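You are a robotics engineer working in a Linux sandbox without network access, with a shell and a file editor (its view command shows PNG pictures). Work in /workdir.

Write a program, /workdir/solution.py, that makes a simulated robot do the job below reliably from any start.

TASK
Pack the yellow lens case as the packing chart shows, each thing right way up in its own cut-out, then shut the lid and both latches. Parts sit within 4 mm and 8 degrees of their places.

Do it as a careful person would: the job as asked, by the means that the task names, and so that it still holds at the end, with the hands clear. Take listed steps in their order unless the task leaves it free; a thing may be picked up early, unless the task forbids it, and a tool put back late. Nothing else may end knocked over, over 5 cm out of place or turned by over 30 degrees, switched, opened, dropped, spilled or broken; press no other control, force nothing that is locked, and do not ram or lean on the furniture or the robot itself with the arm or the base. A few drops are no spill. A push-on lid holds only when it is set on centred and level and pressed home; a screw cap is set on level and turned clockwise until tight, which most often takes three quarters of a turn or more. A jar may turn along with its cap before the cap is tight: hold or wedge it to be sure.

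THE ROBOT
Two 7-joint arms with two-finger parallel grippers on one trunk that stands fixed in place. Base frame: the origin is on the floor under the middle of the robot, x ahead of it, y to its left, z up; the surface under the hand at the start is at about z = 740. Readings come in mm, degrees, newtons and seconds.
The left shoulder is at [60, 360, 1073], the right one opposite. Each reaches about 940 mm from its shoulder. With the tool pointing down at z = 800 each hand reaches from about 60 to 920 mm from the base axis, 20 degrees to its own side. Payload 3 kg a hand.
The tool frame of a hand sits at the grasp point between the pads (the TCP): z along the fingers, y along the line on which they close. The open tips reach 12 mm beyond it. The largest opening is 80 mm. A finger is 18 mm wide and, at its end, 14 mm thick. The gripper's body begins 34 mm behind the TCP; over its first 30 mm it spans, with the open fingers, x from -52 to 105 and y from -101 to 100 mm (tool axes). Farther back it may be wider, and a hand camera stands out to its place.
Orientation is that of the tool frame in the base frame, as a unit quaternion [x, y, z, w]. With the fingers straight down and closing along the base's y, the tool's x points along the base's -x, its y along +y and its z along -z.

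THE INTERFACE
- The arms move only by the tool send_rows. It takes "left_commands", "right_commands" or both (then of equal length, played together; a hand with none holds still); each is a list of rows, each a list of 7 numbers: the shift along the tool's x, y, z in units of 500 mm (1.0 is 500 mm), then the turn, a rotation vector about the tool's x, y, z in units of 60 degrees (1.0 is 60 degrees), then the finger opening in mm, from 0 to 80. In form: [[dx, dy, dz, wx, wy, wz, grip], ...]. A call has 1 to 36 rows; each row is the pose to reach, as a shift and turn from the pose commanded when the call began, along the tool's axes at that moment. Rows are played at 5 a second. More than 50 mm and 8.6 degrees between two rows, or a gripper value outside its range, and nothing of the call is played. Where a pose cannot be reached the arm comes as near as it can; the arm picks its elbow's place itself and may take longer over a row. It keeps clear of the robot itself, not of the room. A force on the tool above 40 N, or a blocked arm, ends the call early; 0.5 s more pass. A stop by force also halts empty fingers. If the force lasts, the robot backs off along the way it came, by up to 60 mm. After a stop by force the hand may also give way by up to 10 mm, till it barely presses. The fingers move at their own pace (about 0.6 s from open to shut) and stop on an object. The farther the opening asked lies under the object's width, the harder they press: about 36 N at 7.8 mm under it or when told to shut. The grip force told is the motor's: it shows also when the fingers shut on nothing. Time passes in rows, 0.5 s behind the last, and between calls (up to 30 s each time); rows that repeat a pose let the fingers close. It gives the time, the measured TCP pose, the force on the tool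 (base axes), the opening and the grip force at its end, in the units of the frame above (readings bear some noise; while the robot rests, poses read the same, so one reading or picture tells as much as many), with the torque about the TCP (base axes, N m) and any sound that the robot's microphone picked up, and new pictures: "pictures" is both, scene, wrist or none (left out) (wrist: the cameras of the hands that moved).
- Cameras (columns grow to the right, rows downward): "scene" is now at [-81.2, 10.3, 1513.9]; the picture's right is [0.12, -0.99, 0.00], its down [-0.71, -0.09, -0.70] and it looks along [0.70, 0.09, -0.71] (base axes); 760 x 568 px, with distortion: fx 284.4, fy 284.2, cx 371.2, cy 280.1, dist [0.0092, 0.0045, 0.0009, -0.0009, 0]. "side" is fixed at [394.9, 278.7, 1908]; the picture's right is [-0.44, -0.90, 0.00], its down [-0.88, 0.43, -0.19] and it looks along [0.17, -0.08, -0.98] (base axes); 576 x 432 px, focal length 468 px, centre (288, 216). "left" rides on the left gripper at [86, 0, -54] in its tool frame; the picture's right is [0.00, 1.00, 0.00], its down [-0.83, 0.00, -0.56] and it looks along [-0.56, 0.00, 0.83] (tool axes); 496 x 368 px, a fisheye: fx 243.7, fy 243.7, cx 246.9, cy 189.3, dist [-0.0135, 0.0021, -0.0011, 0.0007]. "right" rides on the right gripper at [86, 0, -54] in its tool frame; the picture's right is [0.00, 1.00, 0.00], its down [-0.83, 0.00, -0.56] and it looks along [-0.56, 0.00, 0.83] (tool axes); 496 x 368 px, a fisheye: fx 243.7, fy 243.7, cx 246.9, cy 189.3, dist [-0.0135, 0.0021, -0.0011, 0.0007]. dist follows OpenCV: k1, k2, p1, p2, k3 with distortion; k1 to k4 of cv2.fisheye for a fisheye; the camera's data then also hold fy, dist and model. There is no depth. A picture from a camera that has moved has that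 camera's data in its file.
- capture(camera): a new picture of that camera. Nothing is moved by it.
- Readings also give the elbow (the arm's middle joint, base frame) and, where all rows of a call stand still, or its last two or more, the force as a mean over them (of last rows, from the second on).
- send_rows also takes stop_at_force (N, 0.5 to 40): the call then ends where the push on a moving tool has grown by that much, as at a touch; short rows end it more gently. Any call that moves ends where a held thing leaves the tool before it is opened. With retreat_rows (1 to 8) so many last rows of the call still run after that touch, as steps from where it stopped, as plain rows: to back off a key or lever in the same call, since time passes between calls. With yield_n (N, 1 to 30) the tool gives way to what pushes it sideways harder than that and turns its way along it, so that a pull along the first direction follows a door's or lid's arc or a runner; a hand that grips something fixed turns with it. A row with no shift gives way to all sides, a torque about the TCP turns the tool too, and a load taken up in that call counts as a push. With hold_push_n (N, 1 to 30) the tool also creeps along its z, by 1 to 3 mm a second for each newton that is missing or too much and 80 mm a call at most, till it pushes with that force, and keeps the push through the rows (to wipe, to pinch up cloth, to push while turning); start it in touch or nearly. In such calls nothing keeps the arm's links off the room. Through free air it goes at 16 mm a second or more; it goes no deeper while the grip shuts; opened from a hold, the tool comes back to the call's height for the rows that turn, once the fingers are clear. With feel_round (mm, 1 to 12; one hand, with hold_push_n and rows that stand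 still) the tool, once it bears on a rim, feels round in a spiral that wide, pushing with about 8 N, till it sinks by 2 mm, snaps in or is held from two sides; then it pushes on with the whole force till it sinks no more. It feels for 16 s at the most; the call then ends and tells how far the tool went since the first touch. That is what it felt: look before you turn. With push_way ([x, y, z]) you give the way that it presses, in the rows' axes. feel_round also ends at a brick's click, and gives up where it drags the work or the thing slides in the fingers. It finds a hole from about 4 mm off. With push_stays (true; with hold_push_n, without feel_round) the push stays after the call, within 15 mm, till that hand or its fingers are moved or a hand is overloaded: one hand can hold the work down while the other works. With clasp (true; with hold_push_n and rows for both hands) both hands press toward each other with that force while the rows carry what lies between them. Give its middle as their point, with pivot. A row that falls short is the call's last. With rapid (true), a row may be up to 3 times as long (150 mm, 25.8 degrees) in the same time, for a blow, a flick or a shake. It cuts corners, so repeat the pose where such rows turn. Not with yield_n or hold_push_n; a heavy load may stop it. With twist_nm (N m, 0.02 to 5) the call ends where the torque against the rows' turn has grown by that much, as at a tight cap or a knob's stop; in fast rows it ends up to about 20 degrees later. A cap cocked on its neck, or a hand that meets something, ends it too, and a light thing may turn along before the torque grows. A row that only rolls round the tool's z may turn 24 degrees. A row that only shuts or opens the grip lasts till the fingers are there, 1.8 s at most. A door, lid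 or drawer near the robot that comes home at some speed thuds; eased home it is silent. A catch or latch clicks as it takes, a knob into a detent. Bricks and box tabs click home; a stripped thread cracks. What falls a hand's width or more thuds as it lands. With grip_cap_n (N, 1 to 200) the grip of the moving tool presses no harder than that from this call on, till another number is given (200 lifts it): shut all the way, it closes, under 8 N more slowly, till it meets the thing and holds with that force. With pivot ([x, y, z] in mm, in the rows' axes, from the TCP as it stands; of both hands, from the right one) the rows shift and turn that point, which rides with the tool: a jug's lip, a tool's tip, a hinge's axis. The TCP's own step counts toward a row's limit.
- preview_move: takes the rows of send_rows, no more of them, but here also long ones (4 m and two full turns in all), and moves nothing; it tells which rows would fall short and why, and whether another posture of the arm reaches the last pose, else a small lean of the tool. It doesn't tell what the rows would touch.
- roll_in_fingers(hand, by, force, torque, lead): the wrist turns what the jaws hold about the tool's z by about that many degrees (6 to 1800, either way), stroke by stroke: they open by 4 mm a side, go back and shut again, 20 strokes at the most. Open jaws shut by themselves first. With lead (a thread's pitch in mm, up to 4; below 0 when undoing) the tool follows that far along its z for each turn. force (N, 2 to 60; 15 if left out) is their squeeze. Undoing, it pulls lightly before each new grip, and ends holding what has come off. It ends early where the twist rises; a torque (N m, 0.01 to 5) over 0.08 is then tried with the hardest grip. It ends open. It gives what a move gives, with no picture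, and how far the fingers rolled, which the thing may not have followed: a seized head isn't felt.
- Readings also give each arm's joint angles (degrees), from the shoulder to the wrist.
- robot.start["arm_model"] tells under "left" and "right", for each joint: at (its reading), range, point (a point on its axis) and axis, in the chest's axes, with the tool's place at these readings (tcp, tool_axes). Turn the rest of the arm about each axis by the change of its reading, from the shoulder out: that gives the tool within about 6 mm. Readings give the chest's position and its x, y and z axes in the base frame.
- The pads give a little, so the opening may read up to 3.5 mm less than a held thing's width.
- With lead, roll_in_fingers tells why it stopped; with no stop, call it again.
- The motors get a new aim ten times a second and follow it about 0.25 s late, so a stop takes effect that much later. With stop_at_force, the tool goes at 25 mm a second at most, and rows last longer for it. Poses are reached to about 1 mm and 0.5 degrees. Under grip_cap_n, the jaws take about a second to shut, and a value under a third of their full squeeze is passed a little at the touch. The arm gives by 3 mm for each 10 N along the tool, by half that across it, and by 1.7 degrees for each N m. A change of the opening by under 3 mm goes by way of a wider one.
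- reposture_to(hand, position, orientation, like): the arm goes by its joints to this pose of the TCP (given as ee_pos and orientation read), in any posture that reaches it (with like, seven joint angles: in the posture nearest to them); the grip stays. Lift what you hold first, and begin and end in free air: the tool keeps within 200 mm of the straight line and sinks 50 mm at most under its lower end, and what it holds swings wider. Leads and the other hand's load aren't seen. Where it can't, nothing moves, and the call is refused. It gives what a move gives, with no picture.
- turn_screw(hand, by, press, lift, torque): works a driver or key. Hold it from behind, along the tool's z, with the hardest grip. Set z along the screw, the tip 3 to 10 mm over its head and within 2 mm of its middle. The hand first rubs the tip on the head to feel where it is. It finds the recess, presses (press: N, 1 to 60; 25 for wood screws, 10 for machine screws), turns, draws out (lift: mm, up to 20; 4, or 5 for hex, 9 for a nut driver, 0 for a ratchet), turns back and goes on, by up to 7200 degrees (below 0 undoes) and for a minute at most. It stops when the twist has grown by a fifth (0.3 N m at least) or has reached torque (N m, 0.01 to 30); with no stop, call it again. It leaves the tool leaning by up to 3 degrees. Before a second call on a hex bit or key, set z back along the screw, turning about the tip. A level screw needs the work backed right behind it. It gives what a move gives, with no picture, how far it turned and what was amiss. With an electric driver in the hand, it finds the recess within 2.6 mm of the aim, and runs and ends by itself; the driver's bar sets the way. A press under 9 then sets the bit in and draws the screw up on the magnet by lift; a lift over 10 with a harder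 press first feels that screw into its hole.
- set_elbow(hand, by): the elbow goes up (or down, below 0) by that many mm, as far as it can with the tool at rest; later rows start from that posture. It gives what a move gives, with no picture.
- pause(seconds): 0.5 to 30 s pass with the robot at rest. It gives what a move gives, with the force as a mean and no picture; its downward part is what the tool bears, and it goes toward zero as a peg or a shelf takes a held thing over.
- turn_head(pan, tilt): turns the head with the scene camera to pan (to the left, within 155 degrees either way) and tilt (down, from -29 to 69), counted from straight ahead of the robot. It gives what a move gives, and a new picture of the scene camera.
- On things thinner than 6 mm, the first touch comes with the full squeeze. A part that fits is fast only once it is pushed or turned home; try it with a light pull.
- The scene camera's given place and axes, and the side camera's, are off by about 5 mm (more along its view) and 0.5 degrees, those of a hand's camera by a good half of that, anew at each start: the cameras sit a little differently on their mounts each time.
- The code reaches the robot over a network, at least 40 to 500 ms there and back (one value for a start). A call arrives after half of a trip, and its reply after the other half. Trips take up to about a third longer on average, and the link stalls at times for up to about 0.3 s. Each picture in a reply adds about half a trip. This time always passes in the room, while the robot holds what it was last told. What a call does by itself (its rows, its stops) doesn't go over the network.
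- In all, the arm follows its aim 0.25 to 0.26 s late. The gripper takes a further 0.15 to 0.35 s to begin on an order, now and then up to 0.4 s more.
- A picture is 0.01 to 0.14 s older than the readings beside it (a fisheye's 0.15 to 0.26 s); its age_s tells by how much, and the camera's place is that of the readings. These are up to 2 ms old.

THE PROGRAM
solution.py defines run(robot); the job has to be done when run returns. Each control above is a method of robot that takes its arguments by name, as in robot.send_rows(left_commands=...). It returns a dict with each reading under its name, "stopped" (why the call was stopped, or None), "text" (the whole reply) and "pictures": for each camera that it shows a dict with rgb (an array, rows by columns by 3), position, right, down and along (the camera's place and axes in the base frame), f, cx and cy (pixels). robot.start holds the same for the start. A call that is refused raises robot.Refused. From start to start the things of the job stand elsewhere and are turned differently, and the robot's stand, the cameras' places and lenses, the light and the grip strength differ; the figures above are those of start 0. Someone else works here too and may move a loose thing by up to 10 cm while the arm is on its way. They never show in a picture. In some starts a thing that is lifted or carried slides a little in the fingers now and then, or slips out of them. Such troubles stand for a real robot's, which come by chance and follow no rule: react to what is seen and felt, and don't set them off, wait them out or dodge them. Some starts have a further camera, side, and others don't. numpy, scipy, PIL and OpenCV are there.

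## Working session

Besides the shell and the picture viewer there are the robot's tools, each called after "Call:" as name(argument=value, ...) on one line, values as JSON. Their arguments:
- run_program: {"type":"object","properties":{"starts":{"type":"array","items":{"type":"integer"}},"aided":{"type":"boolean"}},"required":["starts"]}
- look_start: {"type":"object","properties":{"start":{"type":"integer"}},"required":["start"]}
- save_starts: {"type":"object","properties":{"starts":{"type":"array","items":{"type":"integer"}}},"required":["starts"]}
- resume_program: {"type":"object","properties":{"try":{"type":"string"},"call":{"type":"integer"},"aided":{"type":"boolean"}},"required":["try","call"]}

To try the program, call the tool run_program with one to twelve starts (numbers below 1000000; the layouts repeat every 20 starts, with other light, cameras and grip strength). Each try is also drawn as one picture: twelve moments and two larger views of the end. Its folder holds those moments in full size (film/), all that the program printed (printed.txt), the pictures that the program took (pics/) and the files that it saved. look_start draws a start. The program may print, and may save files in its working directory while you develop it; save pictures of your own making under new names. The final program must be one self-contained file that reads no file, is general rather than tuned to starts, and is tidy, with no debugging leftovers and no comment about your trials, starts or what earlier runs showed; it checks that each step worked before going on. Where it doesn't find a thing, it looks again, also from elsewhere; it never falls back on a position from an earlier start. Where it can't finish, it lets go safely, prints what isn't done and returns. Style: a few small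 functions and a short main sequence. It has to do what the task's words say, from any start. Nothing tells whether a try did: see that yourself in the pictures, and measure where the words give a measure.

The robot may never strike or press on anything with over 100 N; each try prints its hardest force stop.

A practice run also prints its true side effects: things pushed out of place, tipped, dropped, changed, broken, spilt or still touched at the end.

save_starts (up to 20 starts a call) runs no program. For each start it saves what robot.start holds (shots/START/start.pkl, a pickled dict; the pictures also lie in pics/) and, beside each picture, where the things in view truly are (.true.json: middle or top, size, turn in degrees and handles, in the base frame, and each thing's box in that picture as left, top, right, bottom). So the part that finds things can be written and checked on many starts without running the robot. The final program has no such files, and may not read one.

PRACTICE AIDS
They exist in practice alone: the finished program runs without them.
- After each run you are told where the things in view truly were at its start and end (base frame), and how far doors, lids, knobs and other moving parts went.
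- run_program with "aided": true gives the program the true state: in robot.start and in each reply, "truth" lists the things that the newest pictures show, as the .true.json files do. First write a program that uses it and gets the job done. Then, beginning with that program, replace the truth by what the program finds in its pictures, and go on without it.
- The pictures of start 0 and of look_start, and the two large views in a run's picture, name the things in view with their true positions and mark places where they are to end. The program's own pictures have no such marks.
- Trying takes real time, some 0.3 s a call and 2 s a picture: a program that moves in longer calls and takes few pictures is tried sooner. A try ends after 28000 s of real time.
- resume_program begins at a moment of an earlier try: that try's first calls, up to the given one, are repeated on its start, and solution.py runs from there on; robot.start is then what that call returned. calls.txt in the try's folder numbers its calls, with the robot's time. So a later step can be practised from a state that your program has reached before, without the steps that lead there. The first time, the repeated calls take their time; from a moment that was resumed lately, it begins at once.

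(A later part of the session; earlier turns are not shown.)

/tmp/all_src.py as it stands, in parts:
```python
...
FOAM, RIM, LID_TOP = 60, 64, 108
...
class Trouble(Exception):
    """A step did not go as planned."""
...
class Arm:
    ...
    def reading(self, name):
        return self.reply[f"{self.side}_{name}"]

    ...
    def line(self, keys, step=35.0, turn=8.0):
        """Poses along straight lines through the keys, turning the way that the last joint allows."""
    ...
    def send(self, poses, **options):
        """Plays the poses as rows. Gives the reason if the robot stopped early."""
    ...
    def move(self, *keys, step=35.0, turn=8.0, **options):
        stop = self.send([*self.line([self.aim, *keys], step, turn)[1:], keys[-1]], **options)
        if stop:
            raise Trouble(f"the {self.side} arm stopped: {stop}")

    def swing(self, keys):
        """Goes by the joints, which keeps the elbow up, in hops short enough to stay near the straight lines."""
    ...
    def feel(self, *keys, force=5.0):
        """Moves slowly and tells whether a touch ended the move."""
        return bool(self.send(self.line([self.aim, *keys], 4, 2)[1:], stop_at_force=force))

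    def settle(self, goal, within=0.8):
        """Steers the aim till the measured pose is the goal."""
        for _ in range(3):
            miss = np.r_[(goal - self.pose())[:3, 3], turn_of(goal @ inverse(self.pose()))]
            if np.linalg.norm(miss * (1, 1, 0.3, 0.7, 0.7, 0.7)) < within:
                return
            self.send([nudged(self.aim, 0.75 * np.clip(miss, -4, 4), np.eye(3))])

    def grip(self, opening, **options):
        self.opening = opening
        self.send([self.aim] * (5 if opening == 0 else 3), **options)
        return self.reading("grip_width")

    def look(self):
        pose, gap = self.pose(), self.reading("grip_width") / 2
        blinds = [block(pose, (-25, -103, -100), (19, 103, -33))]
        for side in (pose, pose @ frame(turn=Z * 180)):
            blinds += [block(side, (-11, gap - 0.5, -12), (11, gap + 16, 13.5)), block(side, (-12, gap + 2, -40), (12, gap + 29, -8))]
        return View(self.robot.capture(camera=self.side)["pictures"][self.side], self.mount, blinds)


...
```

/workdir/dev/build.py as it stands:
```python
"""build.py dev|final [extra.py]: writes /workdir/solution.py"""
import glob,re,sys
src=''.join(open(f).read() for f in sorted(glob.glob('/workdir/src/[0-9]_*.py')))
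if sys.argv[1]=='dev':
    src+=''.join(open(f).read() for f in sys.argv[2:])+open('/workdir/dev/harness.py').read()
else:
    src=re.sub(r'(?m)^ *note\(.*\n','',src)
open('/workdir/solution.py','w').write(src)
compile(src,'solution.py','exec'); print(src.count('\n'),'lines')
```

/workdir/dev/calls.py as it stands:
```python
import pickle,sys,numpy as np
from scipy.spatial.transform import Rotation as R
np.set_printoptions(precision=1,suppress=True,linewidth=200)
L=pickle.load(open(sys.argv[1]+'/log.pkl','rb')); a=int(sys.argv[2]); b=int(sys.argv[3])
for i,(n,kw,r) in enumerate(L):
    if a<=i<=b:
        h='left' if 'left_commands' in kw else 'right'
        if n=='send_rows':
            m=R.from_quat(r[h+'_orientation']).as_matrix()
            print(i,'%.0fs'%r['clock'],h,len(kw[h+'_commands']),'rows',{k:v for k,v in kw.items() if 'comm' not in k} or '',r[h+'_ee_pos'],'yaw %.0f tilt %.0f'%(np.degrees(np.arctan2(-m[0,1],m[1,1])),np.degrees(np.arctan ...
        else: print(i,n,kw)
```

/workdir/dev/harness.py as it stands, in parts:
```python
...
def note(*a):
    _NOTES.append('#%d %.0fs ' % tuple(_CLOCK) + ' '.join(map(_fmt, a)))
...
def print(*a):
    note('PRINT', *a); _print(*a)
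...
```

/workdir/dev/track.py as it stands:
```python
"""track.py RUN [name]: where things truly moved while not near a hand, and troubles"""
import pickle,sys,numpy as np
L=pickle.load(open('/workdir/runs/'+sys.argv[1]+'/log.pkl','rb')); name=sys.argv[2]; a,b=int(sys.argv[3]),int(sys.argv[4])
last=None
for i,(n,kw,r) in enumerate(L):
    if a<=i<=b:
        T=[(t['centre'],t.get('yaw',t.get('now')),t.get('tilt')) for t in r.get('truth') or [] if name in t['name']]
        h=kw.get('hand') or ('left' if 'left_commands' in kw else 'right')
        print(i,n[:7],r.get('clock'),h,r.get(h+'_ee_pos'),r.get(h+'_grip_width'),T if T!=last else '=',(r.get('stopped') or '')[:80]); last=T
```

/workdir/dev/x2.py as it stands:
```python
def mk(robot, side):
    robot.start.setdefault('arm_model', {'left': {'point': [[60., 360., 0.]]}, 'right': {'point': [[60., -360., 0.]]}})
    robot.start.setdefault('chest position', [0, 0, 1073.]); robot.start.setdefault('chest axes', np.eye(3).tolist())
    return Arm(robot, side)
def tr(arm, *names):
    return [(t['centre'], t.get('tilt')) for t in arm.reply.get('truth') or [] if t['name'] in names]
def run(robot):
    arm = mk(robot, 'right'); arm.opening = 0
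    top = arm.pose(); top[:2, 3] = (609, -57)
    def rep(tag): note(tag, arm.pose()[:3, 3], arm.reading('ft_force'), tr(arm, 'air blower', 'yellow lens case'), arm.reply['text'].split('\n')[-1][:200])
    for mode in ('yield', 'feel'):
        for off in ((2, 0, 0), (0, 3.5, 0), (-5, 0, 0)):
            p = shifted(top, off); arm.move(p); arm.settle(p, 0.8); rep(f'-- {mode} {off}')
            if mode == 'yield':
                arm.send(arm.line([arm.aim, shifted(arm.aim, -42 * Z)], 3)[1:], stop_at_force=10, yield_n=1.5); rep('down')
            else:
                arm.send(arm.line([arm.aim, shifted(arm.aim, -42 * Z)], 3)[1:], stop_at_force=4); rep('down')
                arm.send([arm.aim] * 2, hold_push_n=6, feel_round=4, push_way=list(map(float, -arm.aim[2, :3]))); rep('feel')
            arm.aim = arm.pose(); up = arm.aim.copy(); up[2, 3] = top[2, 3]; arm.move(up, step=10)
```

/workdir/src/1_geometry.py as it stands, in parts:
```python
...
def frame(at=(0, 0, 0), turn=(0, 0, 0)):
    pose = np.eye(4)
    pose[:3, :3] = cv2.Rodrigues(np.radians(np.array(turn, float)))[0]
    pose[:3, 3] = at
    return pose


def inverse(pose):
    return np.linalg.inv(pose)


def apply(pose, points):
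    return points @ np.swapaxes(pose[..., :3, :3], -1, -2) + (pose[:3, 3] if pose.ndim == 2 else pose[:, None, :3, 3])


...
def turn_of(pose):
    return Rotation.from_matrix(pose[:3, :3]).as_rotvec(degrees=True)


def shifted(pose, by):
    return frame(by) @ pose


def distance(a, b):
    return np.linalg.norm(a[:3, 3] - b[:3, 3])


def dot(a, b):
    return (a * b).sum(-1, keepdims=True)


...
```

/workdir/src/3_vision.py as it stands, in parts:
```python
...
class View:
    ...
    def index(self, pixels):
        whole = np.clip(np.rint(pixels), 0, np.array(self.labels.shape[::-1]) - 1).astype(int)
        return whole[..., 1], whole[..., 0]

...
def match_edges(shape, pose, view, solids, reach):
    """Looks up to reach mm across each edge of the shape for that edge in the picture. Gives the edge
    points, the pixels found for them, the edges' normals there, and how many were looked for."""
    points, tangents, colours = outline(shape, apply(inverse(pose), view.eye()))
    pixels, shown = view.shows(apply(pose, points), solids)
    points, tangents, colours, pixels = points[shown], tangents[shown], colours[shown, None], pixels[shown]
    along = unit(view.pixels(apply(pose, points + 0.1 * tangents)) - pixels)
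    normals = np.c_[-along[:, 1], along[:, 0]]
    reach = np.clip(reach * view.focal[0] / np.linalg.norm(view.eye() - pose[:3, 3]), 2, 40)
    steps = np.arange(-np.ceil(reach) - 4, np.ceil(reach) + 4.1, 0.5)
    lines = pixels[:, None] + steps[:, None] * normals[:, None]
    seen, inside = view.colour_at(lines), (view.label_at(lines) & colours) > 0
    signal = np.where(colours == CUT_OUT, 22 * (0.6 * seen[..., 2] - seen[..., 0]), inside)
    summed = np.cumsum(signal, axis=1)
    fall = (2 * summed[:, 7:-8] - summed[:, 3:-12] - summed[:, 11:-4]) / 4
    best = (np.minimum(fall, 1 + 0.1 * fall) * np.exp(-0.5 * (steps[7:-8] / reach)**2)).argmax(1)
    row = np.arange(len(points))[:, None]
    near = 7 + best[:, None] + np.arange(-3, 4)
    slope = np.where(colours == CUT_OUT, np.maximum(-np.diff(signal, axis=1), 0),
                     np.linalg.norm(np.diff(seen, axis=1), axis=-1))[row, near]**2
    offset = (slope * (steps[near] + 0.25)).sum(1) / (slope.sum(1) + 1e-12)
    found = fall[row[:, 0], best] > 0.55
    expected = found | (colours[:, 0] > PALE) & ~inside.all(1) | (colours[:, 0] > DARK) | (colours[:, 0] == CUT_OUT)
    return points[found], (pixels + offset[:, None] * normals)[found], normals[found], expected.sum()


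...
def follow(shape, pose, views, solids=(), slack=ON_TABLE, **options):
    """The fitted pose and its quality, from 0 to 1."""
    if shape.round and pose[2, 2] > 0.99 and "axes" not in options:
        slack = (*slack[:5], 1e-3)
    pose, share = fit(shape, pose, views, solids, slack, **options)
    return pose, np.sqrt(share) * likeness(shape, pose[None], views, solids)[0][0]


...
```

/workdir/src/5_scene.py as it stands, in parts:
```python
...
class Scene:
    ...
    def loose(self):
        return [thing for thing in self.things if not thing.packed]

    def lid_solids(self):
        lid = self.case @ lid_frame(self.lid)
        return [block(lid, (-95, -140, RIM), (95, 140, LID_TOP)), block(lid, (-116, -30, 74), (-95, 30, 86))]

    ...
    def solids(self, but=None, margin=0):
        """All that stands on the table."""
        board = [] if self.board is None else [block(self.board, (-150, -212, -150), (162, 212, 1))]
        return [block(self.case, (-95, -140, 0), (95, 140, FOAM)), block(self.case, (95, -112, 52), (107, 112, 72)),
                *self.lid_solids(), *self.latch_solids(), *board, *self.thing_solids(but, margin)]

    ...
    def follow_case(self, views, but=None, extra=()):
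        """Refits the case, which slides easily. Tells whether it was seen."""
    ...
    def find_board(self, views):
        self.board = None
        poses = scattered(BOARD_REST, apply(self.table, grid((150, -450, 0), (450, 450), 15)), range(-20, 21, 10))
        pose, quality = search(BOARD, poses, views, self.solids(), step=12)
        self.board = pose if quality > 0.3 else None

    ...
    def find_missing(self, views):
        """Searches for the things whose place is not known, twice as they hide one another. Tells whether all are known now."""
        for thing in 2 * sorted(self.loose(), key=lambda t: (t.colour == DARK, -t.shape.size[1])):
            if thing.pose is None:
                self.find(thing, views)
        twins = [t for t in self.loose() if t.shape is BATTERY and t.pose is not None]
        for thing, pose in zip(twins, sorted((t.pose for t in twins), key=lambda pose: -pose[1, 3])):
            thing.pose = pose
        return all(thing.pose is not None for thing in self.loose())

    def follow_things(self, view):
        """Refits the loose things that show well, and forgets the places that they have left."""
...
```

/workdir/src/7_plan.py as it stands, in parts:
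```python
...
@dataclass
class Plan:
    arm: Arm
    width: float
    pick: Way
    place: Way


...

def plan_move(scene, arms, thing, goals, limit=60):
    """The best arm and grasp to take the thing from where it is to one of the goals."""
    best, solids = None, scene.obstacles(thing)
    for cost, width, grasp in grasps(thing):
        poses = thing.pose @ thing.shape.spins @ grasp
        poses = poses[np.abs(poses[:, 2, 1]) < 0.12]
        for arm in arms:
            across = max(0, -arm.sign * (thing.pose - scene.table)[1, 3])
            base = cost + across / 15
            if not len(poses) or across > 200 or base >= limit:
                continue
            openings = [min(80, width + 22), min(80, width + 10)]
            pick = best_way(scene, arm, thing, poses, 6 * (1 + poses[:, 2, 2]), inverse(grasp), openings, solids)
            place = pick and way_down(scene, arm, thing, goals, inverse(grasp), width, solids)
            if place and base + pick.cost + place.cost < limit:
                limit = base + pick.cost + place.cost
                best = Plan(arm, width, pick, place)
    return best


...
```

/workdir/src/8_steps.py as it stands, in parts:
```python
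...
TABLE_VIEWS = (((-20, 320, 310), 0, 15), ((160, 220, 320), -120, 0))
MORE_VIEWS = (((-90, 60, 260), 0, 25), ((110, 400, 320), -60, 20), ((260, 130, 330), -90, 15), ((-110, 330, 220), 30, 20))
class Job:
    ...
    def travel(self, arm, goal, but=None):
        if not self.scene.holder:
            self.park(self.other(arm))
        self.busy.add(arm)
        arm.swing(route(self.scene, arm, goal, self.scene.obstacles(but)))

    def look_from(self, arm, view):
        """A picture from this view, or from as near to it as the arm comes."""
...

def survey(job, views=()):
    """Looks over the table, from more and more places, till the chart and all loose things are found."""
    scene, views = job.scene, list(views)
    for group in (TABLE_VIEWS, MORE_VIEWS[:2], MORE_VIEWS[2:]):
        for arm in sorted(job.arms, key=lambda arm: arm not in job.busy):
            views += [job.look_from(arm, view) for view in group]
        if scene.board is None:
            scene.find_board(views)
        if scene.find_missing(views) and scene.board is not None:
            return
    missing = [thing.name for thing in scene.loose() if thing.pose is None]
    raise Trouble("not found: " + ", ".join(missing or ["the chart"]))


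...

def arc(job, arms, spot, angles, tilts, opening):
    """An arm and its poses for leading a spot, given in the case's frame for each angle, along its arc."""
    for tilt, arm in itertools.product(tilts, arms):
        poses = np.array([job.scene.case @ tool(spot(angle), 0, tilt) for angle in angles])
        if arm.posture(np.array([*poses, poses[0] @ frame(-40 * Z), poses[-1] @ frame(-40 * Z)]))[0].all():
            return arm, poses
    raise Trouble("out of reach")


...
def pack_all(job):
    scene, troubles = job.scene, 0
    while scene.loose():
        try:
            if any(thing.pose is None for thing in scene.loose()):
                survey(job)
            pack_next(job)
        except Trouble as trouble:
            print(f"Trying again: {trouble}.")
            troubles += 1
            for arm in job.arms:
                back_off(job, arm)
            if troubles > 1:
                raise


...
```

```bash
cd /workdir; python3 - <<'E'
p='src/3_vision.py'; s=open(p).read()
s=s.replace("np.linalg.norm(np.diff(seen, axis=1), axis=-1))","np.linalg.norm(np.diff(seen**2, axis=1), axis=-1))")
open(p,'w').write(s)
p='src/1_geometry.py'; s=open(p).read()
s=s.replace('''def dot(a, b):''','''def angle_between(a, b):
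    return np.linalg.norm(turn_of(inverse(a) @ b))


def dot(a, b):''')
open(p,'w').write(s)
p='src/8_steps.py'; s=open(p).read()
a=s.index("def survey("); b=s.index("def arc(")
s=s[:a]+'''def survey(job, views):
    """Looks over the table, from more and more places, till the chart and all loose things are found."""
    scene = job.scene
    for group in (TABLE_VIEWS, MORE_VIEWS[:2], MORE_VIEWS[2:]):
        for arm in sorted(job.arms, key=lambda arm: arm not in job.busy):
            views = views + [job.look_from(arm, view) for view in group]
        if scene.board is None:
            scene.find_board(views)
        if scene.find_missing(views) and scene.board is not None:
            return
    missing = [thing.name for thing in scene.loose() if thing.pose is None]
    raise Trouble("not found: " + ", ".join(missing or ["the chart"]))


def close_in(scene, arm, thing, path):
    """Follows the path toward a thing and makes sure that it is still there."""
    touched = arm.send(path, stop_at_force=4)
    pose, quality = follow(thing.shape, thing.pose, [arm.look()], scene.solids(thing), (4, 4, 1e-3, 1e-3, 1e-3, 5), reaches=(4, 2, 1))
    note("near", thing.name, quality, (pose - thing.pose)[:3, 3], bool(touched))
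    if touched or quality < 0.35 or distance(pose, thing.pose) > 5:
        thing.pose = None
        raise Trouble(f"the {thing.name} is not where it was")
    thing.pose = pose


def take(job, thing, plan, goals):
    """Grips the thing and lifts it. Gives the plan as it was followed and the thing's pose in the tool's frame."""
    scene, arm = job.scene, plan.arm
    job.travel(arm, plan.pick.keys[-1])
    scene.follow_things(arm.look())
    plan = scene.all_known() and plan_move(scene, [arm], thing, goals, plan.cost + 15, plan.pick.keys[0])
    if not plan:
        raise Trouble(f"things have moved near the {thing.name}")
    keys, grasp = plan.pick.keys, inverse(thing.pose) @ plan.pick.keys[0]
    if angle_between(arm.aim, keys[-1]) > 8 or distance(arm.aim, keys[-1]) > 8:
        job.travel(arm, keys[-1])
    arm.opening, arm.retreat = plan.pick.opening, keys[1:]
    path = arm.line([arm.aim, *keys[::-1]], 4, 2)[1:]
    close_in(scene, arm, thing, path[:-10])
    close_in(scene, arm, thing, thing.pose @ grasp @ inverse(keys[0]) @ path[-10:])
    arm.settle(thing.pose @ grasp, 1.5)
    width = arm.grip(0, grip_cap_n=30)
    note("width", width, plan.width)
    held, pose, thing.pose = inverse(grasp), thing.pose, None
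    if not plan.width - 7 < width < plan.width + 3:
        raise Trouble(f"the fingers did not close on the {thing.name}")
    held[[0, 2], 3] = (inverse(arm.pose()) @ pose)[[0, 2], 3]
    arm.load = apply(held, thing.shape.surface)
    arm.move(*keys[1:], step=20)
    arm.retreat = []
    return plan, held


def in_hand(scene, arm, thing, held, width):
    """Looks at the held thing, which may have slid along the pads or turned on them, and at the case."""
    view, hand = arm.look(), arm.pose()
    if arm.reading("grip_width") < width - 8:
        raise Trouble(f"the {thing.name} has slipped out")
    pose, quality = follow(thing.shape, hand @ held, [view], (), (8, 0.5, 8, 1, 15, 1), axes=hand[:3, :3])
    note("held", thing.name, quality, (inverse(hand) @ pose - held)[:3, 3], turn_of(inverse(hand) @ pose @ inverse(held)))
    if quality > 0.4 and (distance(pose, hand @ held) > 2.5 or angle_between(pose, hand @ held) > 2.5):
        held = inverse(hand) @ pose
    scene.follow_case([view], extra=thing.shape.solids(hand @ held, 2))
    return held


def put(job, thing, plan, held, places=None):
    """Carries the held thing to its cut-out or to one of the places, lowers it till it rests and lets go."""
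    scene, arm, keys = job.scene, plan.arm, plan.place.keys
    brim = 0 if places else FOAM
    job.travel(arm, keys[-1])

    def foot(pose):
        return apply(pose @ held, thing.shape.surface)[:, 2].min() - scene.case[2, 3]

    enough, arm.retreat = 4 if places else min(foot(keys[0]) + 3, FOAM - 2), keys[-1:]
    for _ in range(3):
        arm.feel(*keys[-2:0:-1], shifted(keys[0], Z * (brim + 10 - foot(keys[0]))))
        held = in_hand(scene, arm, thing, held, plan.width)
        options = (np.array(places or [scene.seat(thing)])[:, None] @ thing.shape.spins @ inverse(held)).reshape(-1, 4, 4)
        goal = min(options, key=lambda pose: distance(pose, arm.aim) + angle_between(pose, arm.aim))
        above = shifted(goal, Z * (brim + 4 - foot(goal)))
        arm.move(above)
        arm.settle(above)
        arm.feel(shifted(arm.aim, (goal - above)[:3, 3] - Z), force=4)
        note("in", foot(arm.pose()), foot(goal), enough, bool(arm.reply["stopped"]))
        if not places and foot(arm.pose()) > enough:
            arm.send([arm.aim] * 2, hold_push_n=6, feel_round=4, push_way=(-arm.aim[2, :3]).tolist())
            note("felt", foot(arm.pose()), (arm.pose() - goal)[:2, 3])
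        if foot(arm.pose()) < enough:
            break
    else:
        raise Trouble(f"the {thing.name} does not go in")
    arm.grip(plan.place.opening)
    arm.load, thing.pose = None, goal @ held
    arm.move(*[shifted(arm.aim, (key - keys[0])[:3, 3]) for key in keys[1:]], step=20)
    arm.retreat = []


def is_seated(scene, thing, views):
    seat = scene.seat(thing)
    pose, quality = follow(thing.shape, seat, views, scene.solids(thing), (2, 2, 6, 2, 2, 3), reaches=(6, 3, 1))
    note("seated", thing.name, quality, (pose - seat)[:3, 3], turn_of(inverse(seat) @ pose))
    return quality > 0.45 and distance(pose, seat) < 7 and angle_between(pose, seat) < 7


def pack(job, thing, plan):
    put(job, thing, *take(job, thing, plan, [job.scene.seat(thing)]))
    view = plan.arm.look()
    job.scene.follow_case([view])
    thing.packed, thing.pose = is_seated(job.scene, thing, [view]), None


def restand(job, thing, plan, places):
    put(job, thing, *take(job, thing, plan, places), places)


'''+s[b:]
s=s.replace('''            if any(thing.pose is None for thing in scene.loose()):
                survey(job)
''','''            if not scene.all_known():
                views = [arm.look() for arm in job.busy]
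                if not scene.find_missing(views):
                    survey(job, views)
''')
s=s.replace("troubles > 1","troubles > 4")
open(p,'w').write(s)
p='src/5_scene.py'; s=open(p).read()
s=s.replace('''        return all(thing.pose is not None for thing in self.loose())
''','''        return self.all_known()
''').replace('''    def lid_solids(self):''','''    def all_known(self):
        return all(thing.pose is not None for thing in self.loose())

    def lid_solids(self):''')
open(p,'w').write(s)
p='src/7_plan.py'; s=open(p).read()
s=s.replace('''class Plan:
    arm: Arm''','''class Plan:
    cost: float
    arm: Arm''').replace("Plan(arm, width, pick, place)","Plan(limit, arm, width, pick, place)")
s=s.replace('''def plan_move(scene, arms, thing, goals, limit=60):
    """The best arm and grasp to take the thing from where it is to one of the goals."""''','''def plan_move(scene, arms, thing, goals, limit=60, like=None):
    """The best arm and grasp to take the thing from where it is to one of the goals, if possible one like a given pose."""''')
s=s.replace('''        poses = poses[np.abs(poses[:, 2, 1]) < 0.12]
''','''        poses = poses[np.abs(poses[:, 2, 1]) < 0.12]
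        costs = 6 * (1 + poses[:, 2, 2]) + (0 if like is None else 3 * (np.abs(poses - like)[:, :3, :3].max((1, 2)) > 0.12))
''').replace("poses, 6 * (1 + poses[:, 2, 2]), inverse","poses, costs, inverse")
open(p,'w').write(s)
E
sed -i 's/return .%s w%d pick\[%s\] place\[%s\]. % (a.arm.side, /return "c%.0f %s w%d pick[%s] place[%s]" % (a.cost, a.arm.side, /' dev/harness.py
cat > dev/sum.py <<'E'
"""sum.py RUNPREFIX: unusual notes of each try"""
import glob,re,sys,numpy as np
for d in sorted(glob.glob('/workdir/runs/'+sys.argv[1]+'*')):
    out=[]; Q={}
    try: lines=open(d+'/notes.txt').read().split('\n')
    except OSError: print(d,'no notes'); continue
    for l in lines:
        m=re.match(r'(#\d+) \d+s (\w+) ?(.*)',l)
        if not m: continue
        n,k,rest=m.groups(); rest=re.sub(r' +',' ',rest).replace('[ ','[').replace(' ]',']')
        num=[float(x) for x in re.findall(r'-?\d+\.\d*',rest)]
        odd=k not in('find','follow','plan','near','width','held','case','in','seated','felt','lead')
        if k in('near','held','seated','case','find'): Q.setdefault(k,[]).append(num[0] if num else 0)
        if k=='near': odd=num[0]<.45 or np.hypot(*num[1:3])>3 or 'True' in rest
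        if k=='held': odd=num[0]<.5 or np.linalg.norm(num[1:4])>2.5 or np.linalg.norm(num[4:7])>2.5
        if k=='seated': odd=num[0]<.55 or np.linalg.norm(num[1:4])>5 or np.linalg.norm(num[4:7])>4
        if k=='case': odd='array' not in rest and (num[0]<.6 or np.linalg.norm(num[1:4])>1.5)
        if k=='find': odd=num[0]<.55
        if k=='follow': odd=num[2]<.5
        if k=='lead': odd='None' not in rest
        if odd: out.append(f'{n} {k} {rest[:130]}')
    print('==',d.split('/')[-1],{k:min(v) for k,v in Q.items()},'felt',sum(' felt ' in l for l in lines)); print('; '.join(out)[:int(sys.argv[2]) if len(sys.argv)>2 else 1500])
E
python3 dev/build.py dev
```

```text
1298 lines
```

Call:
run_program(starts=[21,19,32,23,28,30], aided=true)

```text
start 21: the program ran to its end; ended at 510 s after 244 calls; force stops 0; side effects: none; picture: runs/012_start21/film.png
truly, at the start (base frame, mm): wide lens middle [592.0, -267.0, 770.0], turned -110.0 degrees; portrait lens middle [718.0, 237.0, 778.0], turned 50.0 degrees; fisheye lens middle [501.0, 174.0, 765.0], turned 68.0 degrees; air blower middle [552.0, -370.0, 783.0], turned -106.0 degrees; flash unit middle [724.0, -276.0, 777.0], turned 63.0 degrees; orange battery middle [426.0, -220.0, 767.0], turned -12.0 degrees; orange battery middle [577.0, 197.0, 767.0], turned -2.0 degrees; filter wallet middle [433.0, 238.0, 769.0], turned -173.0 degrees; card holder middle [470.0, -347.0, 763.0], turned 76.0 degrees; lens brush middle [398.0, 88.0, 751.0], turned -38.0 degrees; lens case lid middle [713.0, -52.0, 898.0], turned to 100.0 degrees (shut 0.0, open 100.0); left lens case latch middle [431.0, 33.0, 776.0], turned to 70.0 degrees (shut 0.0, open 70.0); right lens case latch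 middle [431.0, -137.0, 776.0], turned to 70.0 degrees (shut 0.0, open 70.0); yellow lens case middle [557.0, -52.0, 772.0], turned -90.0 degrees; packing chart middle [917.0, 259.0, 873.0], turned -86.0 degrees
truly, at the end (base frame, mm): wide lens middle [609.0, 42.0, 800.0], turned -134.0 degrees; portrait lens middle [608.0, -33.0, 794.0], turned 82.0 degrees; fisheye lens middle [609.0, -101.0, 801.0], turned 98.0 degrees; air blower middle [609.0, -157.0, 793.0], turned -97.0 degrees; flash unit middle [524.0, 40.0, 795.0], turned 90.0 degrees; orange battery middle [543.0, -60.0, 799.0], turned -89.0 degrees; orange battery middle [543.0, -18.0, 799.0], turned 90.0 degrees; filter wallet middle [550.0, -132.0, 797.0], turned 90.0 degrees; card holder middle [501.0, -139.0, 801.0], turned 90.0 degrees; lens brush middle [493.0, -46.0, 801.0], turned -90.0 degrees; left lens case latch middle [431.0, 33.0, 776.0], turned to 70.0 degrees (shut 0.0, open 70.0); right lens case latch middle [431.0, -137.0, 776.0], turned to 70.0 degrees (shut 0.0, open 70.0)
truly, parts that move: lens case lid turns from 0 (shut) to 100 (open) degrees: 100 at the start, 100 to 100 on the way, 100 at the end; left lens case latch turns from 0 (shut) to 70 (open) degrees: 70 at the start, 70 to 70 on the way, 70 at the end; right lens case latch turns from 0 (shut) to 70 (open) degrees: 70 at the start, 70 to 70 on the way, 70 at the end
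Not done: out of reach.

start 19: the program ran to its end; ended at 425 s after 209 calls; force stops 0; side effects: none; picture: runs/012_start19/film.png
truly, at the start (base frame, mm): wide lens middle [630.0, -196.0, 770.0], turned -140.0 degrees; portrait lens middle [719.0, 540.0, 778.0], turned 18.0 degrees; fisheye lens middle [619.0, 270.0, 765.0], turned 23.0 degrees; air blower middle [686.0, -427.0, 783.0], turned -17.0 degrees; flash unit middle [462.0, 49.0, 777.0], turned 106.0 degrees; orange battery middle [552.0, -193.0, 767.0], turned -9.0 degrees; orange battery middle [435.0, 263.0, 767.0], turned -91.0 degrees; filter wallet middle [540.0, 488.0, 769.0], turned -65.0 degrees; card holder middle [774.0, -95.0, 763.0], turned 52.0 degrees; lens brush middle [772.0, 149.0, 751.0], turned -30.0 degrees; lens case lid middle [763.0, 48.0, 898.0], turned to 100.0 degrees (shut 0.0, open 100.0); left lens case latch middle [481.0, 133.0, 776.0], turned to 70.0 degrees (shut 0.0, open 70.0); right lens case latch middle [481.0, -37.0, 776.0], turned to 70.0 degrees (shut 0.0, open 70.0); yellow lens case middle [607.0, 48.0, 772.0], turned -90.0 degrees; packing chart middle [959.0, 335.0, 873.0], turned -87.0 degrees
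truly, at the end (base frame, mm): wide lens middle [658.0, 142.0, 800.0], turned -159.0 degrees; portrait lens middle [659.0, 66.0, 794.0], turned 65.0 degrees; fisheye lens middle [658.0, 0.0, 801.0], turned 31.0 degrees; air blower middle [658.0, -58.0, 793.0], turned 0.0 degrees; flash unit middle [573.0, 139.0, 795.0], turned 90.0 degrees; orange battery middle [552.0, -193.0, 767.0], turned -9.0 degrees; orange battery middle [435.0, 263.0, 767.0], turned -91.0 degrees; filter wallet middle [599.0, -32.0, 797.0], turned -90.0 degrees; card holder middle [774.0, -95.0, 763.0], turned 52.0 degrees; lens brush middle [788.0, 76.0, 751.0], turned -34.0 degrees; right lens case latch middle [481.0, -37.0, 776.0], turned to 70.0 degrees (shut 0.0, open 70.0)
truly, parts that move: lens case lid turns from 0 (shut) to 100 (open) degrees: 100 at the start, 12 to 100 on the way, 100 at the end; left lens case latch turns from 0 (shut) to 70 (open) degrees: 70 at the start, 70 to 70 on the way, 70 at the end; right lens case latch turns from 0 (shut) to 70 (open) degrees: 70 at the start, 70 to 70 on the way, 70 at the end
Trying again: the lens brush is not where it was.
Trying again: out of reach.
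Trying again: out of reach.
Trying again: out of reach.
Trying again: out of reach.
Not done: out of reach.

start 32: the program ran to its end; ended at 399 s after 241 calls; force stops 0; side effects: none; picture: runs/012_start32/film.png
truly, at the start (base frame, mm): wide lens middle [552.0, -169.0, 770.0], turned 163.0 degrees; portrait lens middle [583.0, 376.0, 778.0], turned -148.0 degrees; fisheye lens middle [364.0, 298.0, 765.0], turned 91.0 degrees; air blower middle [491.0, -301.0, 783.0], turned 164.0 degrees; flash unit middle [300.0, 76.0, 777.0], turned 55.0 degrees; orange battery middle [305.0, -26.0, 767.0], turned -17.0 degrees; orange battery middle [603.0, 506.0, 767.0], turned -69.0 degrees; filter wallet middle [332.0, 358.0, 769.0], turned -155.0 degrees; card holder middle [467.0, -99.0, 763.0], turned 0.0 degrees; lens brush middle [410.0, 465.0, 751.0], turned -149.0 degrees; packing chart middle [755.0, 390.0, 873.0], turned -89.0 degrees; lens case lid middle [613.0, 98.0, 898.0], turned to 100.0 degrees (shut 0.0, open 100.0); right lens case latch middle [331.0, 13.0, 776.0], turned to 70.0 degrees (shut 0.0, open 70.0); yellow lens case middle [457.0, 98.0, 772.0], turned -90.0 degrees; left lens case latch middle [331.0, 183.0, 776.0], turned to 70.0 degrees (shut 0.0, open 70.0)
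truly, at the end (base frame, mm): wide lens middle [509.0, 193.0, 800.0], turned 145.0 degrees; portrait lens middle [510.0, 116.0, 794.0], turned -134.0 degrees; fisheye lens middle [509.0, 49.0, 801.0], turned 118.0 degrees; air blower middle [509.0, -8.0, 793.0], turned 168.0 degrees; flash unit middle [423.0, 191.0, 795.0], turned 90.0 degrees; orange battery middle [442.0, 89.0, 799.0], turned -90.0 degrees; orange battery middle [442.0, 132.0, 799.0], turned -90.0 degrees; filter wallet middle [449.0, 17.0, 797.0], turned 91.0 degrees; card holder middle [401.0, 11.0, 801.0], turned 90.0 degrees; lens brush middle [393.0, 104.0, 801.0], turned 90.0 degrees; packing chart middle [755.0, 390.0, 873.0], turned -89.0 degrees
truly, parts that move: lens case lid turns from 0 (shut) to 100 (open) degrees: 100 at the start, 100 to 100 on the way, 100 at the end; right lens case latch turns from 0 (shut) to 70 (open) degrees: 70 at the start, 69.3 to 70 on the way, 69.4 at the end; left lens case latch turns from 0 (shut) to 70 (open) degrees: 70 at the start, 70 to 70 on the way, 70 at the end
Not done: out of reach.

start 23: the program ran to its end; ended at 560 s after 299 calls; force stops 1, the hardest at 40 N; side effects: none; picture: runs/012_start23/film.png
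truly, at the start (base frame, mm): wide lens middle [682.0, -26.0, 770.0], turned -138.0 degrees; portrait lens middle [606.0, 591.0, 778.0], turned 76.0 degrees; fisheye lens middle [522.0, 311.0, 765.0], turned -9.0 degrees; air blower middle [725.0, -146.0, 783.0], turned -49.0 degrees; flash unit middle [571.0, -155.0, 777.0], turned 149.0 degrees; orange battery middle [619.0, -305.0, 767.0], turned -52.0 degrees; orange battery middle [456.0, 298.0, 767.0], turned 54.0 degrees; filter wallet middle [663.0, 360.0, 769.0], turned 134.0 degrees; card holder middle [398.0, -198.0, 763.0], turned 102.0 degrees; lens brush middle [353.0, 439.0, 751.0], turned -114.0 degrees; lens case lid middle [663.0, 98.0, 898.0], turned to 100.0 degrees (shut 0.0, open 100.0); left lens case latch middle [381.0, 183.0, 776.0], turned to 70.0 degrees (shut 0.0, open 70.0); yellow lens case middle [507.0, 98.0, 772.0], turned -90.0 degrees; right lens case latch middle [381.0, 13.0, 776.0], turned to 70.0 degrees (shut 0.0, open 70.0); packing chart middle [833.0, 420.0, 873.0], turned -89.0 degrees
truly, at the end (base frame, mm): wide lens middle [559.0, 194.0, 800.0], turned -90.0 degrees; portrait lens middle [560.0, 119.0, 794.0], turned 23.0 degrees; fisheye lens middle [559.0, 54.0, 801.0], turned 8.0 degrees; air blower middle [560.0, -3.0, 793.0], turned -153.0 degrees; flash unit middle [471.0, 193.0, 795.0], turned -89.0 degrees; orange battery middle [495.0, 92.0, 799.0], turned -89.0 degrees; orange battery middle [493.0, 135.0, 799.0], turned 91.0 degrees; filter wallet middle [501.0, 21.0, 797.0], turned 91.0 degrees; card holder middle [454.0, 13.0, 801.0], turned 91.0 degrees; lens brush middle [444.0, 106.0, 801.0], turned 91.0 degrees; left lens case latch middle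 [381.0, 184.0, 776.0], turned to 70.0 degrees (shut 0.0, open 70.0); right lens case latch middle [383.0, 14.0, 776.0], turned to 70.0 degrees (shut 0.0, open 70.0)
truly, parts that move: lens case lid turns from 0 (shut) to 100 (open) degrees: 100 at the start, 38.6 to 100 on the way, 100 at the end; left lens case latch turns from 0 (shut) to 70 (open) degrees: 70 at the start, 70 to 70 on the way, 70 at the end; right lens case latch turns from 0 (shut) to 70 (open) degrees: 70 at the start, 70 to 70 on the way, 70 at the end
Trying again: the right arm stopped: stopped (right hand): the force on the tool passed its limit at 40 N (the readings are from after the stop); the commanded pose is now the measured one.
Not done: out of reach.

start 28: the program ran to its end; ended at 494 s after 264 calls; force stops 0; side effects: none; picture: runs/012_start28/film.png
truly, at the start (base frame, mm): wide lens middle [783.0, -193.0, 770.0], turned -98.0 degrees; portrait lens middle [593.0, 335.0, 778.0], turned 35.0 degrees; fisheye lens middle [625.0, 227.0, 765.0], turned -65.0 degrees; air blower middle [471.0, -369.0, 783.0], turned -17.0 degrees; flash unit middle [527.0, -198.0, 777.0], turned 30.0 degrees; orange battery middle [634.0, -321.0, 767.0], turned -121.0 degrees; orange battery middle [720.0, 454.0, 767.0], turned -102.0 degrees; filter wallet middle [454.0, 166.0, 769.0], turned -134.0 degrees; card holder middle [902.0, -257.0, 763.0], turned 135.0 degrees; lens brush middle [497.0, 326.0, 751.0], turned 46.0 degrees; lens case lid middle [763.0, -2.0, 898.0], turned to 100.0 degrees (shut 0.0, open 100.0); left lens case latch middle [481.0, 83.0, 776.0], turned to 70.0 degrees (shut 0.0, open 70.0); packing chart middle [900.0, 350.0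, 873.0], turned -97.0 degrees; yellow lens case middle [607.0, -2.0, 772.0], turned -90.0 degrees; right lens case latch middle [481.0, -87.0, 776.0], turned to 70.0 degrees (shut 0.0, open 70.0)
truly, at the end (base frame, mm): wide lens middle [660.0, 91.0, 800.0], turned -154.0 degrees; portrait lens middle [659.0, 15.0, 794.0], turned 55.0 degrees; fisheye lens middle [659.0, -52.0, 801.0], turned -42.0 degrees; air blower middle [658.0, -109.0, 793.0], turned -5.0 degrees; flash unit middle [572.0, 91.0, 795.0], turned 89.0 degrees; orange battery middle [592.0, -11.0, 799.0], turned -89.0 degrees; orange battery middle [592.0, 32.0, 799.0], turned -90.0 degrees; filter wallet middle [599.0, -81.0, 797.0], turned -90.0 degrees; card holder middle [549.0, -88.0, 801.0], turned -90.0 degrees; lens brush middle [543.0, 4.0, 801.0], turned -90.0 degrees; right lens case latch middle [480.0, -87.0, 776.0], turned to 70.0 degrees (shut 0.0, open 70.0); left lens case latch middle [481.0, 83.0, 776.0], turned to 70.0 degrees (shut 0.0, open 70.0)
truly, parts that move: lens case lid turns from 0 (shut) to 100 (open) degrees: 100 at the start, 100 to 100 on the way, 100 at the end; left lens case latch turns from 0 (shut) to 70 (open) degrees: 70 at the start, 70 to 70 on the way, 70 at the end; right lens case latch turns from 0 (shut) to 70 (open) degrees: 70 at the start, 70 to 70 on the way, 70 at the end
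Not done: out of reach.

start 30: the program ran to its end; ended at 403 s after 193 calls; force stops 0; side effects: none; picture: runs/012_start30/film.png
truly, at the start (base frame, mm): wide lens middle [862.0, -145.0, 770.0], turned -1.0 degrees; portrait lens middle [762.0, 397.0, 778.0], turned 106.0 degrees; fisheye lens middle [628.0, 373.0, 765.0], turned -41.0 degrees; air blower middle [641.0, -283.0, 783.0], turned 151.0 degrees; flash unit middle [838.0, -302.0, 777.0], turned 39.0 degrees; orange battery middle [621.0, -170.0, 767.0], turned -77.0 degrees; orange battery middle [609.0, 519.0, 767.0], turned -34.0 degrees; filter wallet middle [776.0, 295.0, 769.0], turned -21.0 degrees; card holder middle [511.0, -63.0, 763.0], turned -87.0 degrees; lens brush middle [763.0, 566.0, 751.0], turned -171.0 degrees; left lens case latch middle [531.0, 183.0, 776.0], turned to 70.0 degrees (shut 0.0, open 70.0); yellow lens case middle [657.0, 98.0, 772.0], turned -90.0 degrees; right lens case latch middle [531.0, 13.0, 776.0], turned to 70.0 degrees (shut 0.0, open 70.0); lens case lid middle [813.0, 98.0, 898.0], turned to 100.0 degrees (shut 0.0, open 100.0)
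truly, at the end (base frame, mm): wide lens middle [862.0, -145.0, 770.0], turned -1.0 degrees; portrait lens middle [685.0, 442.0, 765.0], turned 162.0 degrees; fisheye lens middle [709.0, 51.0, 801.0], turned -30.0 degrees; air blower middle [708.0, -7.0, 793.0], turned 143.0 degrees; flash unit middle [838.0, -302.0, 777.0], turned 39.0 degrees; orange battery middle [621.0, -170.0, 767.0], turned -77.0 degrees; orange battery middle [609.0, 519.0, 767.0], turned -34.0 degrees; filter wallet middle [776.0, 295.0, 769.0], turned -21.0 degrees; card holder middle [511.0, -63.0, 763.0], turned -87.0 degrees; lens brush middle [763.0, 566.0, 751.0], turned -171.0 degrees
truly, parts that move: left lens case latch turns from 0 (shut) to 70 (open) degrees: 70 at the start, 70 to 70 on the way, 70 at the end; right lens case latch turns from 0 (shut) to 70 (open) degrees: 70 at the start, 70 to 70 on the way, 70 at the end; lens case lid turns from 0 (shut) to 100 (open) degrees: 100 at the start, 100 to 100 on the way, 100 at the end
Trying again: the left arm stopped: stopped (left hand): the held thing left the tool; the commanded pose is now the measured one.
Trying again: things have moved near the portrait lens.
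Trying again: not found: portrait lens.
Trying again: things have moved near the portrait lens.
Trying again: not found: portrait lens.
Not done: not found: portrait lens.
```

```bash
cd /workdir; python3 dev/sum.py 012 1100
```

```text
== 012_start19 {'case': 0.77, 'find': 0.0, 'near': 0.0, 'held': 0.63, 'seated': 0.62} felt 2
#39 find portrait lens 1516 0.19 [-19.9 -172.5 38.]; #39 find portrait lens 1409 0.52 [108.6 491.5 38.]; #100 held portrait lens 0.81 [2.6 -0.4 -2.1] [-0.9 0.6 0.]; #124 case 0.86 [0.1 1.5 0.] [0. 0. -0.2]; #145 case 0.86 [-0.7 -1.8 -0.] [0. 0. -0.1]; #183 near lens brush 0.00 [0. 0. 0.] False; #191 PRINT Trying again: the lens brush is not where it was.; #192 find lens brush 0 0.00 None; #192 find lens brush 0 0.00 None; #207 PRINT Trying again: out of reach.; #207 PRINT Trying again: out of reach.; #207 PRINT Trying again: out of reach.; #207 PRINT Trying again: out of reach.; #207 PRINT Not done: out of reach.; #209 cpu 107.78
== 012_start21 {'case': 0.66, 'find': 0.69, 'near': 0.57, 'held': 0.68, 'seated': 0.67} felt 2
#193 held battery 0.89 [1.3 -0.1 -1.] [0.2 -2.6 -0.1]; #214 held battery 0.90 [2. 0.2 -2.1] [-0.1 -3.3 0.2]; #235 held flash unit 0.77 [-2.8 0. 1.1] [0.2 -0.7 -0.3]; #241 PRINT Not done: out of reach.; #244 cpu 30.52
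== 012_start23 {'case': 0.0, 'find': 0.58, 'near': 0.64, 'held': 0.65, 'seated': 0.66} felt 2
#48 STOP stopped (right hand): the force on the tool passed its limit at 40 N (the readings are from after the stop); the commanded pose is; #48 PRINT Trying again: the right arm stopped: stopped (right hand): the force on the tool passed its limit at 40 N (the readings are from a; #49 heard : thud; #65 case 0.79 [0.8 2.4 0.] [-0. 0. 0.9]; #109 held portrait lens 0.75 [2.2 -0.5 -1.5] [-0.8 -0.2 -0.]; #189 held battery 0.92 [1.6 -0.6 -0.9] [-0.4 -2.5 -0.4]; #211 held battery 0.89 [2.2 0. -2.] [0.1 -1. 0.]; #231 held flash unit 0.84 [-3.6 0.1 1.6] [0.2 -1. -0.1]; #263 case 0.00 [0. 0. 0.] [-0. 0. 0.9]; #296 PRINT Not done: out of reach.; #299 cpu 38.85
== 012_start28 {'case': 0.0, 'find': 0.64, 'near': 0.6, 'held': 0.53, 'seated': 0.71} felt 3
#52 case 0.77 [-0.3 -1.8 -0.] [-0. -0. 0.8]; #118 case 0.79 [2.7 0.7 0.] [-0. -0. 0.7]; #139 case 0.71 [-2.7 2.1 0.] [-0. -0. 0.2]; #151 near filter wallet 0.94 [2. 3. -0.] False; #165 case 0.88 [-1.3 -1.1 -0.] [-0. -0. 0.3]; #200 held battery 0.92 [1.1 -0.5 -0.8] [0.2 -2.9 -0.6]; #200 case 0.87 [1.5 -1.1 -0.] [-0. -0. 0.6]; #217 held flash unit 0.85 [-5.2 0.2 1.4] [0.4 -0.8 -0.2]; #217 case 0.72 [0.8 1.6 0.] [-0. -0. 0.4]; #223 restand card holder c25 right w70 pick[y44 t-29 o80 n2 c3] place[y180 t-29 o76 n2 c4]; #240 case 0.00 [0. 0. 0.] [-0. -0. 0.4]; #257 case 0.69 [-2.4 0.4 0.] [-0. -0. 0.6]; #262 PRINT Not done: out of reach.; #264 cpu 35.00
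== 012_start30 {'case': 0.8, 'find': 0.17, 'near': 0.61, 'held': 0.73, 'seated': 0.73} felt 0
#55 held air blower 0.85 [-0.2 0.5 8.5] [-0.3 -0.9 0.]; #94 heard : thud; #94 STOP stopped (left hand): the held thing left the tool; the commanded pose is now the measured one; #94 PRINT Trying again: the left arm stopped: stopped (left hand): the held thing left the tool; the commanded pose is now the measured one.; #101 follow portrait lens 0.03 0.37 0.00 [0. 0. 0.]; #101 PRINT Trying again: things have moved near the portrait lens.; #102 find portrait lens 781 0.43 [140.8 -255.7 38.]; #102 find portrait lens 781 0.43 [140.8 -255.7 38.]; #116 find portrait lens 1045 0.29 [25.8 339. 38.]; #116 find portrait lens 1045 0.29 [25.8 339. 38.]; #130 find portrait lens 891 0.19 [1.2 -166.2 38.]; #130 find portrait lens 891 0.19 [1.2 -166.2 38.]; #145 find portrait lens 937 0.26 [24.1 336. 38.]; #145 find portrait lens 937 0.26 [24.1 336. 38.]; #145 PRINT Trying again: not found: portrait lens.; #146 find portrait lens 289 0.49 [-15.6 338.6 38.]; #148 follow portrait lens 0.54 0.37 0.22 [2. -1.6 0.]; #148 PRINT Trying again: things have moved near the portrait lens.; #149 find portrait len
== 012_start32 {'case': 0.7, 'find': 0.6, 'near': 0.67, 'held': 0.7, 'seated': 0.73} felt 1
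#51 case 0.70 [-0.5 -1.5 -0.] [0. -0. 0.5]; #93 held portrait lens 0.75 [2.1 -0.3 -1.7] [-0.7 0.3 0.]; #115 case 0.79 [1.4 1.9 -0.] [-0. -0. 0.3]; #135 case 0.78 [-1.7 -1.5 0.] [-0. -0. 0.3]; #232 held flash unit 0.77 [-3. 0.3 2.1] [0.6 -0.2 -0.3]; #238 case 0.82 [1.4 1.5 0.] [-0. -0. 0.3]; #238 PRINT Not done: out of reach.; #241 cpu 30.27
```

```bash
cd /workdir; python3 dev/calls.py runs/012_start23 41 52 q | cut -c1-200 | sed -E "s/'orientation.*//"; grep -E "^#(3[5-9]|4[0-9]) " runs/012_start23/notes.txt | grep -v find | cut -c1-150; python3 dev/track.py 012_start23 blower 44 50; python3 dev/track.py 012_start30 blower 48 57;  python3 dev/track.py 012_start30 portrait 89 96
```

```text
41 92s right 19 rows {'stop_at_force': 4} [726.0, -146.6, 838.7] yaw 31 tilt 0 F [-0.9, -0.1, 0.6] w 64.0 q [ 17.4  42.9   0.5  90.3  -0.7  47.  -12.7] E [323.0, -276.4, 1248.2] 
42 capture {'camera': 'right'}
43 95s right 10 rows {'stop_at_force': 4} [725.7, -145.4, 797.3] yaw 31 tilt 0 F [-0.3, 0.3, -0.8] w 64.0 q [ 17.4  47.2   0.5  89.3  -0.8  43.6 -12.5] E [333.1, -271.3, 1226.1] 
44 capture {'camera': 'right'}
45 97s right 5 rows {'grip_cap_n': 30} [725.7, -146.0, 797.7] yaw 31 tilt 0 F [-0.6, 0.5, 0.0] w 39.9 q [ 17.4  47.2   0.6  89.4  -0.8  43.6 -12.6] E [333.1, -271.3, 1226.1] 
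46 99s right 7 rows  [726.4, -146.5, 908.8] yaw 31 tilt 0 F [0.2, 0.8, -1.1] w 39.9 q [ 17.1  36.6   0.9  89.9  -0.9  53.7 -12.6] E [301.6, -281.8, 1281.2] 
47 reposture_to {'hand': 'right', 'position': [725.9013866755422, -145.82132684783187, 969.8076636517964], 
48 reposture_to {'hand': 'right', 'position': [558.8020105044733, -6.928960135641723, 969.8076636517964], 
49 103s right 3 rows  [671.4, -85.9, 972.8] yaw 30 tilt -0 F [1.2, -2.4, 2.0] w 51.8 q [22.3 26.3  2.2 96.7 -1.3 56.7 -5.5] E [255.9, -277.0, 1319.8] 
50 capture {'camera': 'right'}
51 reposture_to {'hand': 'right', 'position': [670.7553078630142, -85.32320406932322, 969.8076636517964], 
52 reposture_to {'hand': 'right', 'position': [670.7553078630142, -85.32320406932322, 909.8076637181076], 
#35 53s plan air blower c13 right w42 pick[y30 t0 o64 n2 c4] place[y30 t0 o48 n2 c9]
#40 86s follow air blower 0.92 0.16 0.87 [0.5 0.5 0. ]
#40 86s follow wide lens 0.87 0.19 0.78 [0.1 1.3 0. ]
#42 92s near air blower 0.79 [-0.4 -0.4  0. ] False
#44 95s near air blower 0.87 [-0.1  0.2  0. ] False
#45 97s width 39.90 42.00
#48 102s STOP stopped (right hand): the force on the tool passed its limit at 40 N (the readings are from after the stop); the commanded pose is now t
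#48 102s PRINT Trying again: the right arm stopped: stopped (right hand): the force on the tool passed its limit at 40 N (the readings are from after 
#49 103s heard: thud
44 capture None right None None [([725.0, -146.0, 783.0], -49.0, 0)] 
45 send_ro 97.3 right [725.7, -146.0, 797.7] 39.9 = 
46 send_ro 99.3 right [726.4, -146.5, 908.8] 39.9 [([726.0, -147.0, 894.0], -49.0, 0)] 
47 repostu 100.4 right [725.9, -146.2, 969.7] 39.9 [([725.0, -146.0, 955.0], -49.0, 0)] 
48 repostu 101.6 right [670.8, -84.3, 972.2] 39.9 [([671.0, -85.0, 958.0], -50.0, 1)] stopped (right hand): the force on the tool passed its limit at 40 N (the readin
49 send_ro 103.3 right [671.4, -85.9, 972.8] 51.8 [([671.0, -85.0, 783.0], -50.0, 0)] 
50 capture None right None None = 
48 send_ro 116.4 right [640.2, -283.7, 798.7] 63.9 [([641.0, -283.0, 783.0], 151.0, 0)] 
49 capture None right None None = 
50 send_ro 120.2 right [640.3, -283.6, 798.4] 38.7 = 
51 send_ro 122.6 right [642.0, -281.7, 909.9] 38.7 [([643.0, -281.0, 894.0], 150.0, 0)] 
52 repostu 124.9 right [676.0, -139.7, 909.9] 36.9 [([676.0, -139.0, 893.0], 145.0, 1)] 
53 repostu 126.9 right [708.0, -6.5, 909.6] 36.9 [([708.0, -6.0, 892.0], 144.0, 1)] 
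54 send_ro 130.1 right [708.4, -6.5, 868.6] 35.1 [([709.0, -6.0, 846.0], 143.0, 1)] 
55 capture None right None None = 
56 send_ro 132.1 right [707.3, -7.5, 871.1] 35.1 [([708.0, -7.0, 848.0], 143.0, 0)] 
57 send_ro 135.8 right [707.6, -7.7, 816.3] 35.1 [([708.0, -7.0, 793.0], 143.0, 1)] 
89 send_ro 199.3 left [763.3, 398.4, 810.5] 72.3 [([762.0, 397.0, 778.0], 106.0, 0)] 
90 capture None right None None = 
91 send_ro 203.4 left [763.1, 398.2, 810.0] 48.8 [([763.0, 398.0, 778.0], 105.0, 0)] 
92 send_ro 205.7 left [763.1, 398.5, 921.4] 48.8 [([763.0, 399.0, 883.0], 105.0, 0)] 
93 repostu 207.9 left [662.7, 398.2, 921.7] 48.9 [([662.0, 398.0, 883.0], 105.0, 0)] 
94 repostu 210.1 left [662.6, 252.0, 922.5] 21.8 [([685.0, 442.0, 765.0], 162.0, 90)] stopped (left hand): the held thing left the tool; the commanded pose is now the
95 send_ro 212.1 left [662.7, 252.0, 922.6] 33.9 = 
96 capture None right None None = 
```

```bash
cd /workdir
python3 - <<'E'
s=open('/workdir/dev/x2.py').read()
open('/workdir/dev/xlib.py','w').write(s[:s.index('def run(')])
open('/workdir/dev/x3.py','w').write('''
def run(robot):
    arm = mk(robot, 'left'); arm.opening = 72
    def rep(tag): note(tag, arm.pose()[:3, 3], arm.reading('grip_width'), arm.reading('ft_force'), tr(arm, 'portrait lens'))
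    arm.move(shifted(arm.aim, -16 * Z)); arm.grip(0, grip_cap_n=30); rep('grip')
    try:
        arm.move(shifted(arm.aim, 111 * Z), step=20); rep('lift')
        for by in ((-100, 0, 0), (0, -146, 0), (0, -130, 0), (46, 0, 0)):
            arm.swing([shifted(arm.aim, by)]); rep('hop')
    except Trouble as t: rep(t)
''')
E
python3 dev/build.py dev dev/xlib.py dev/x3.py
```

```text
1315 lines
```

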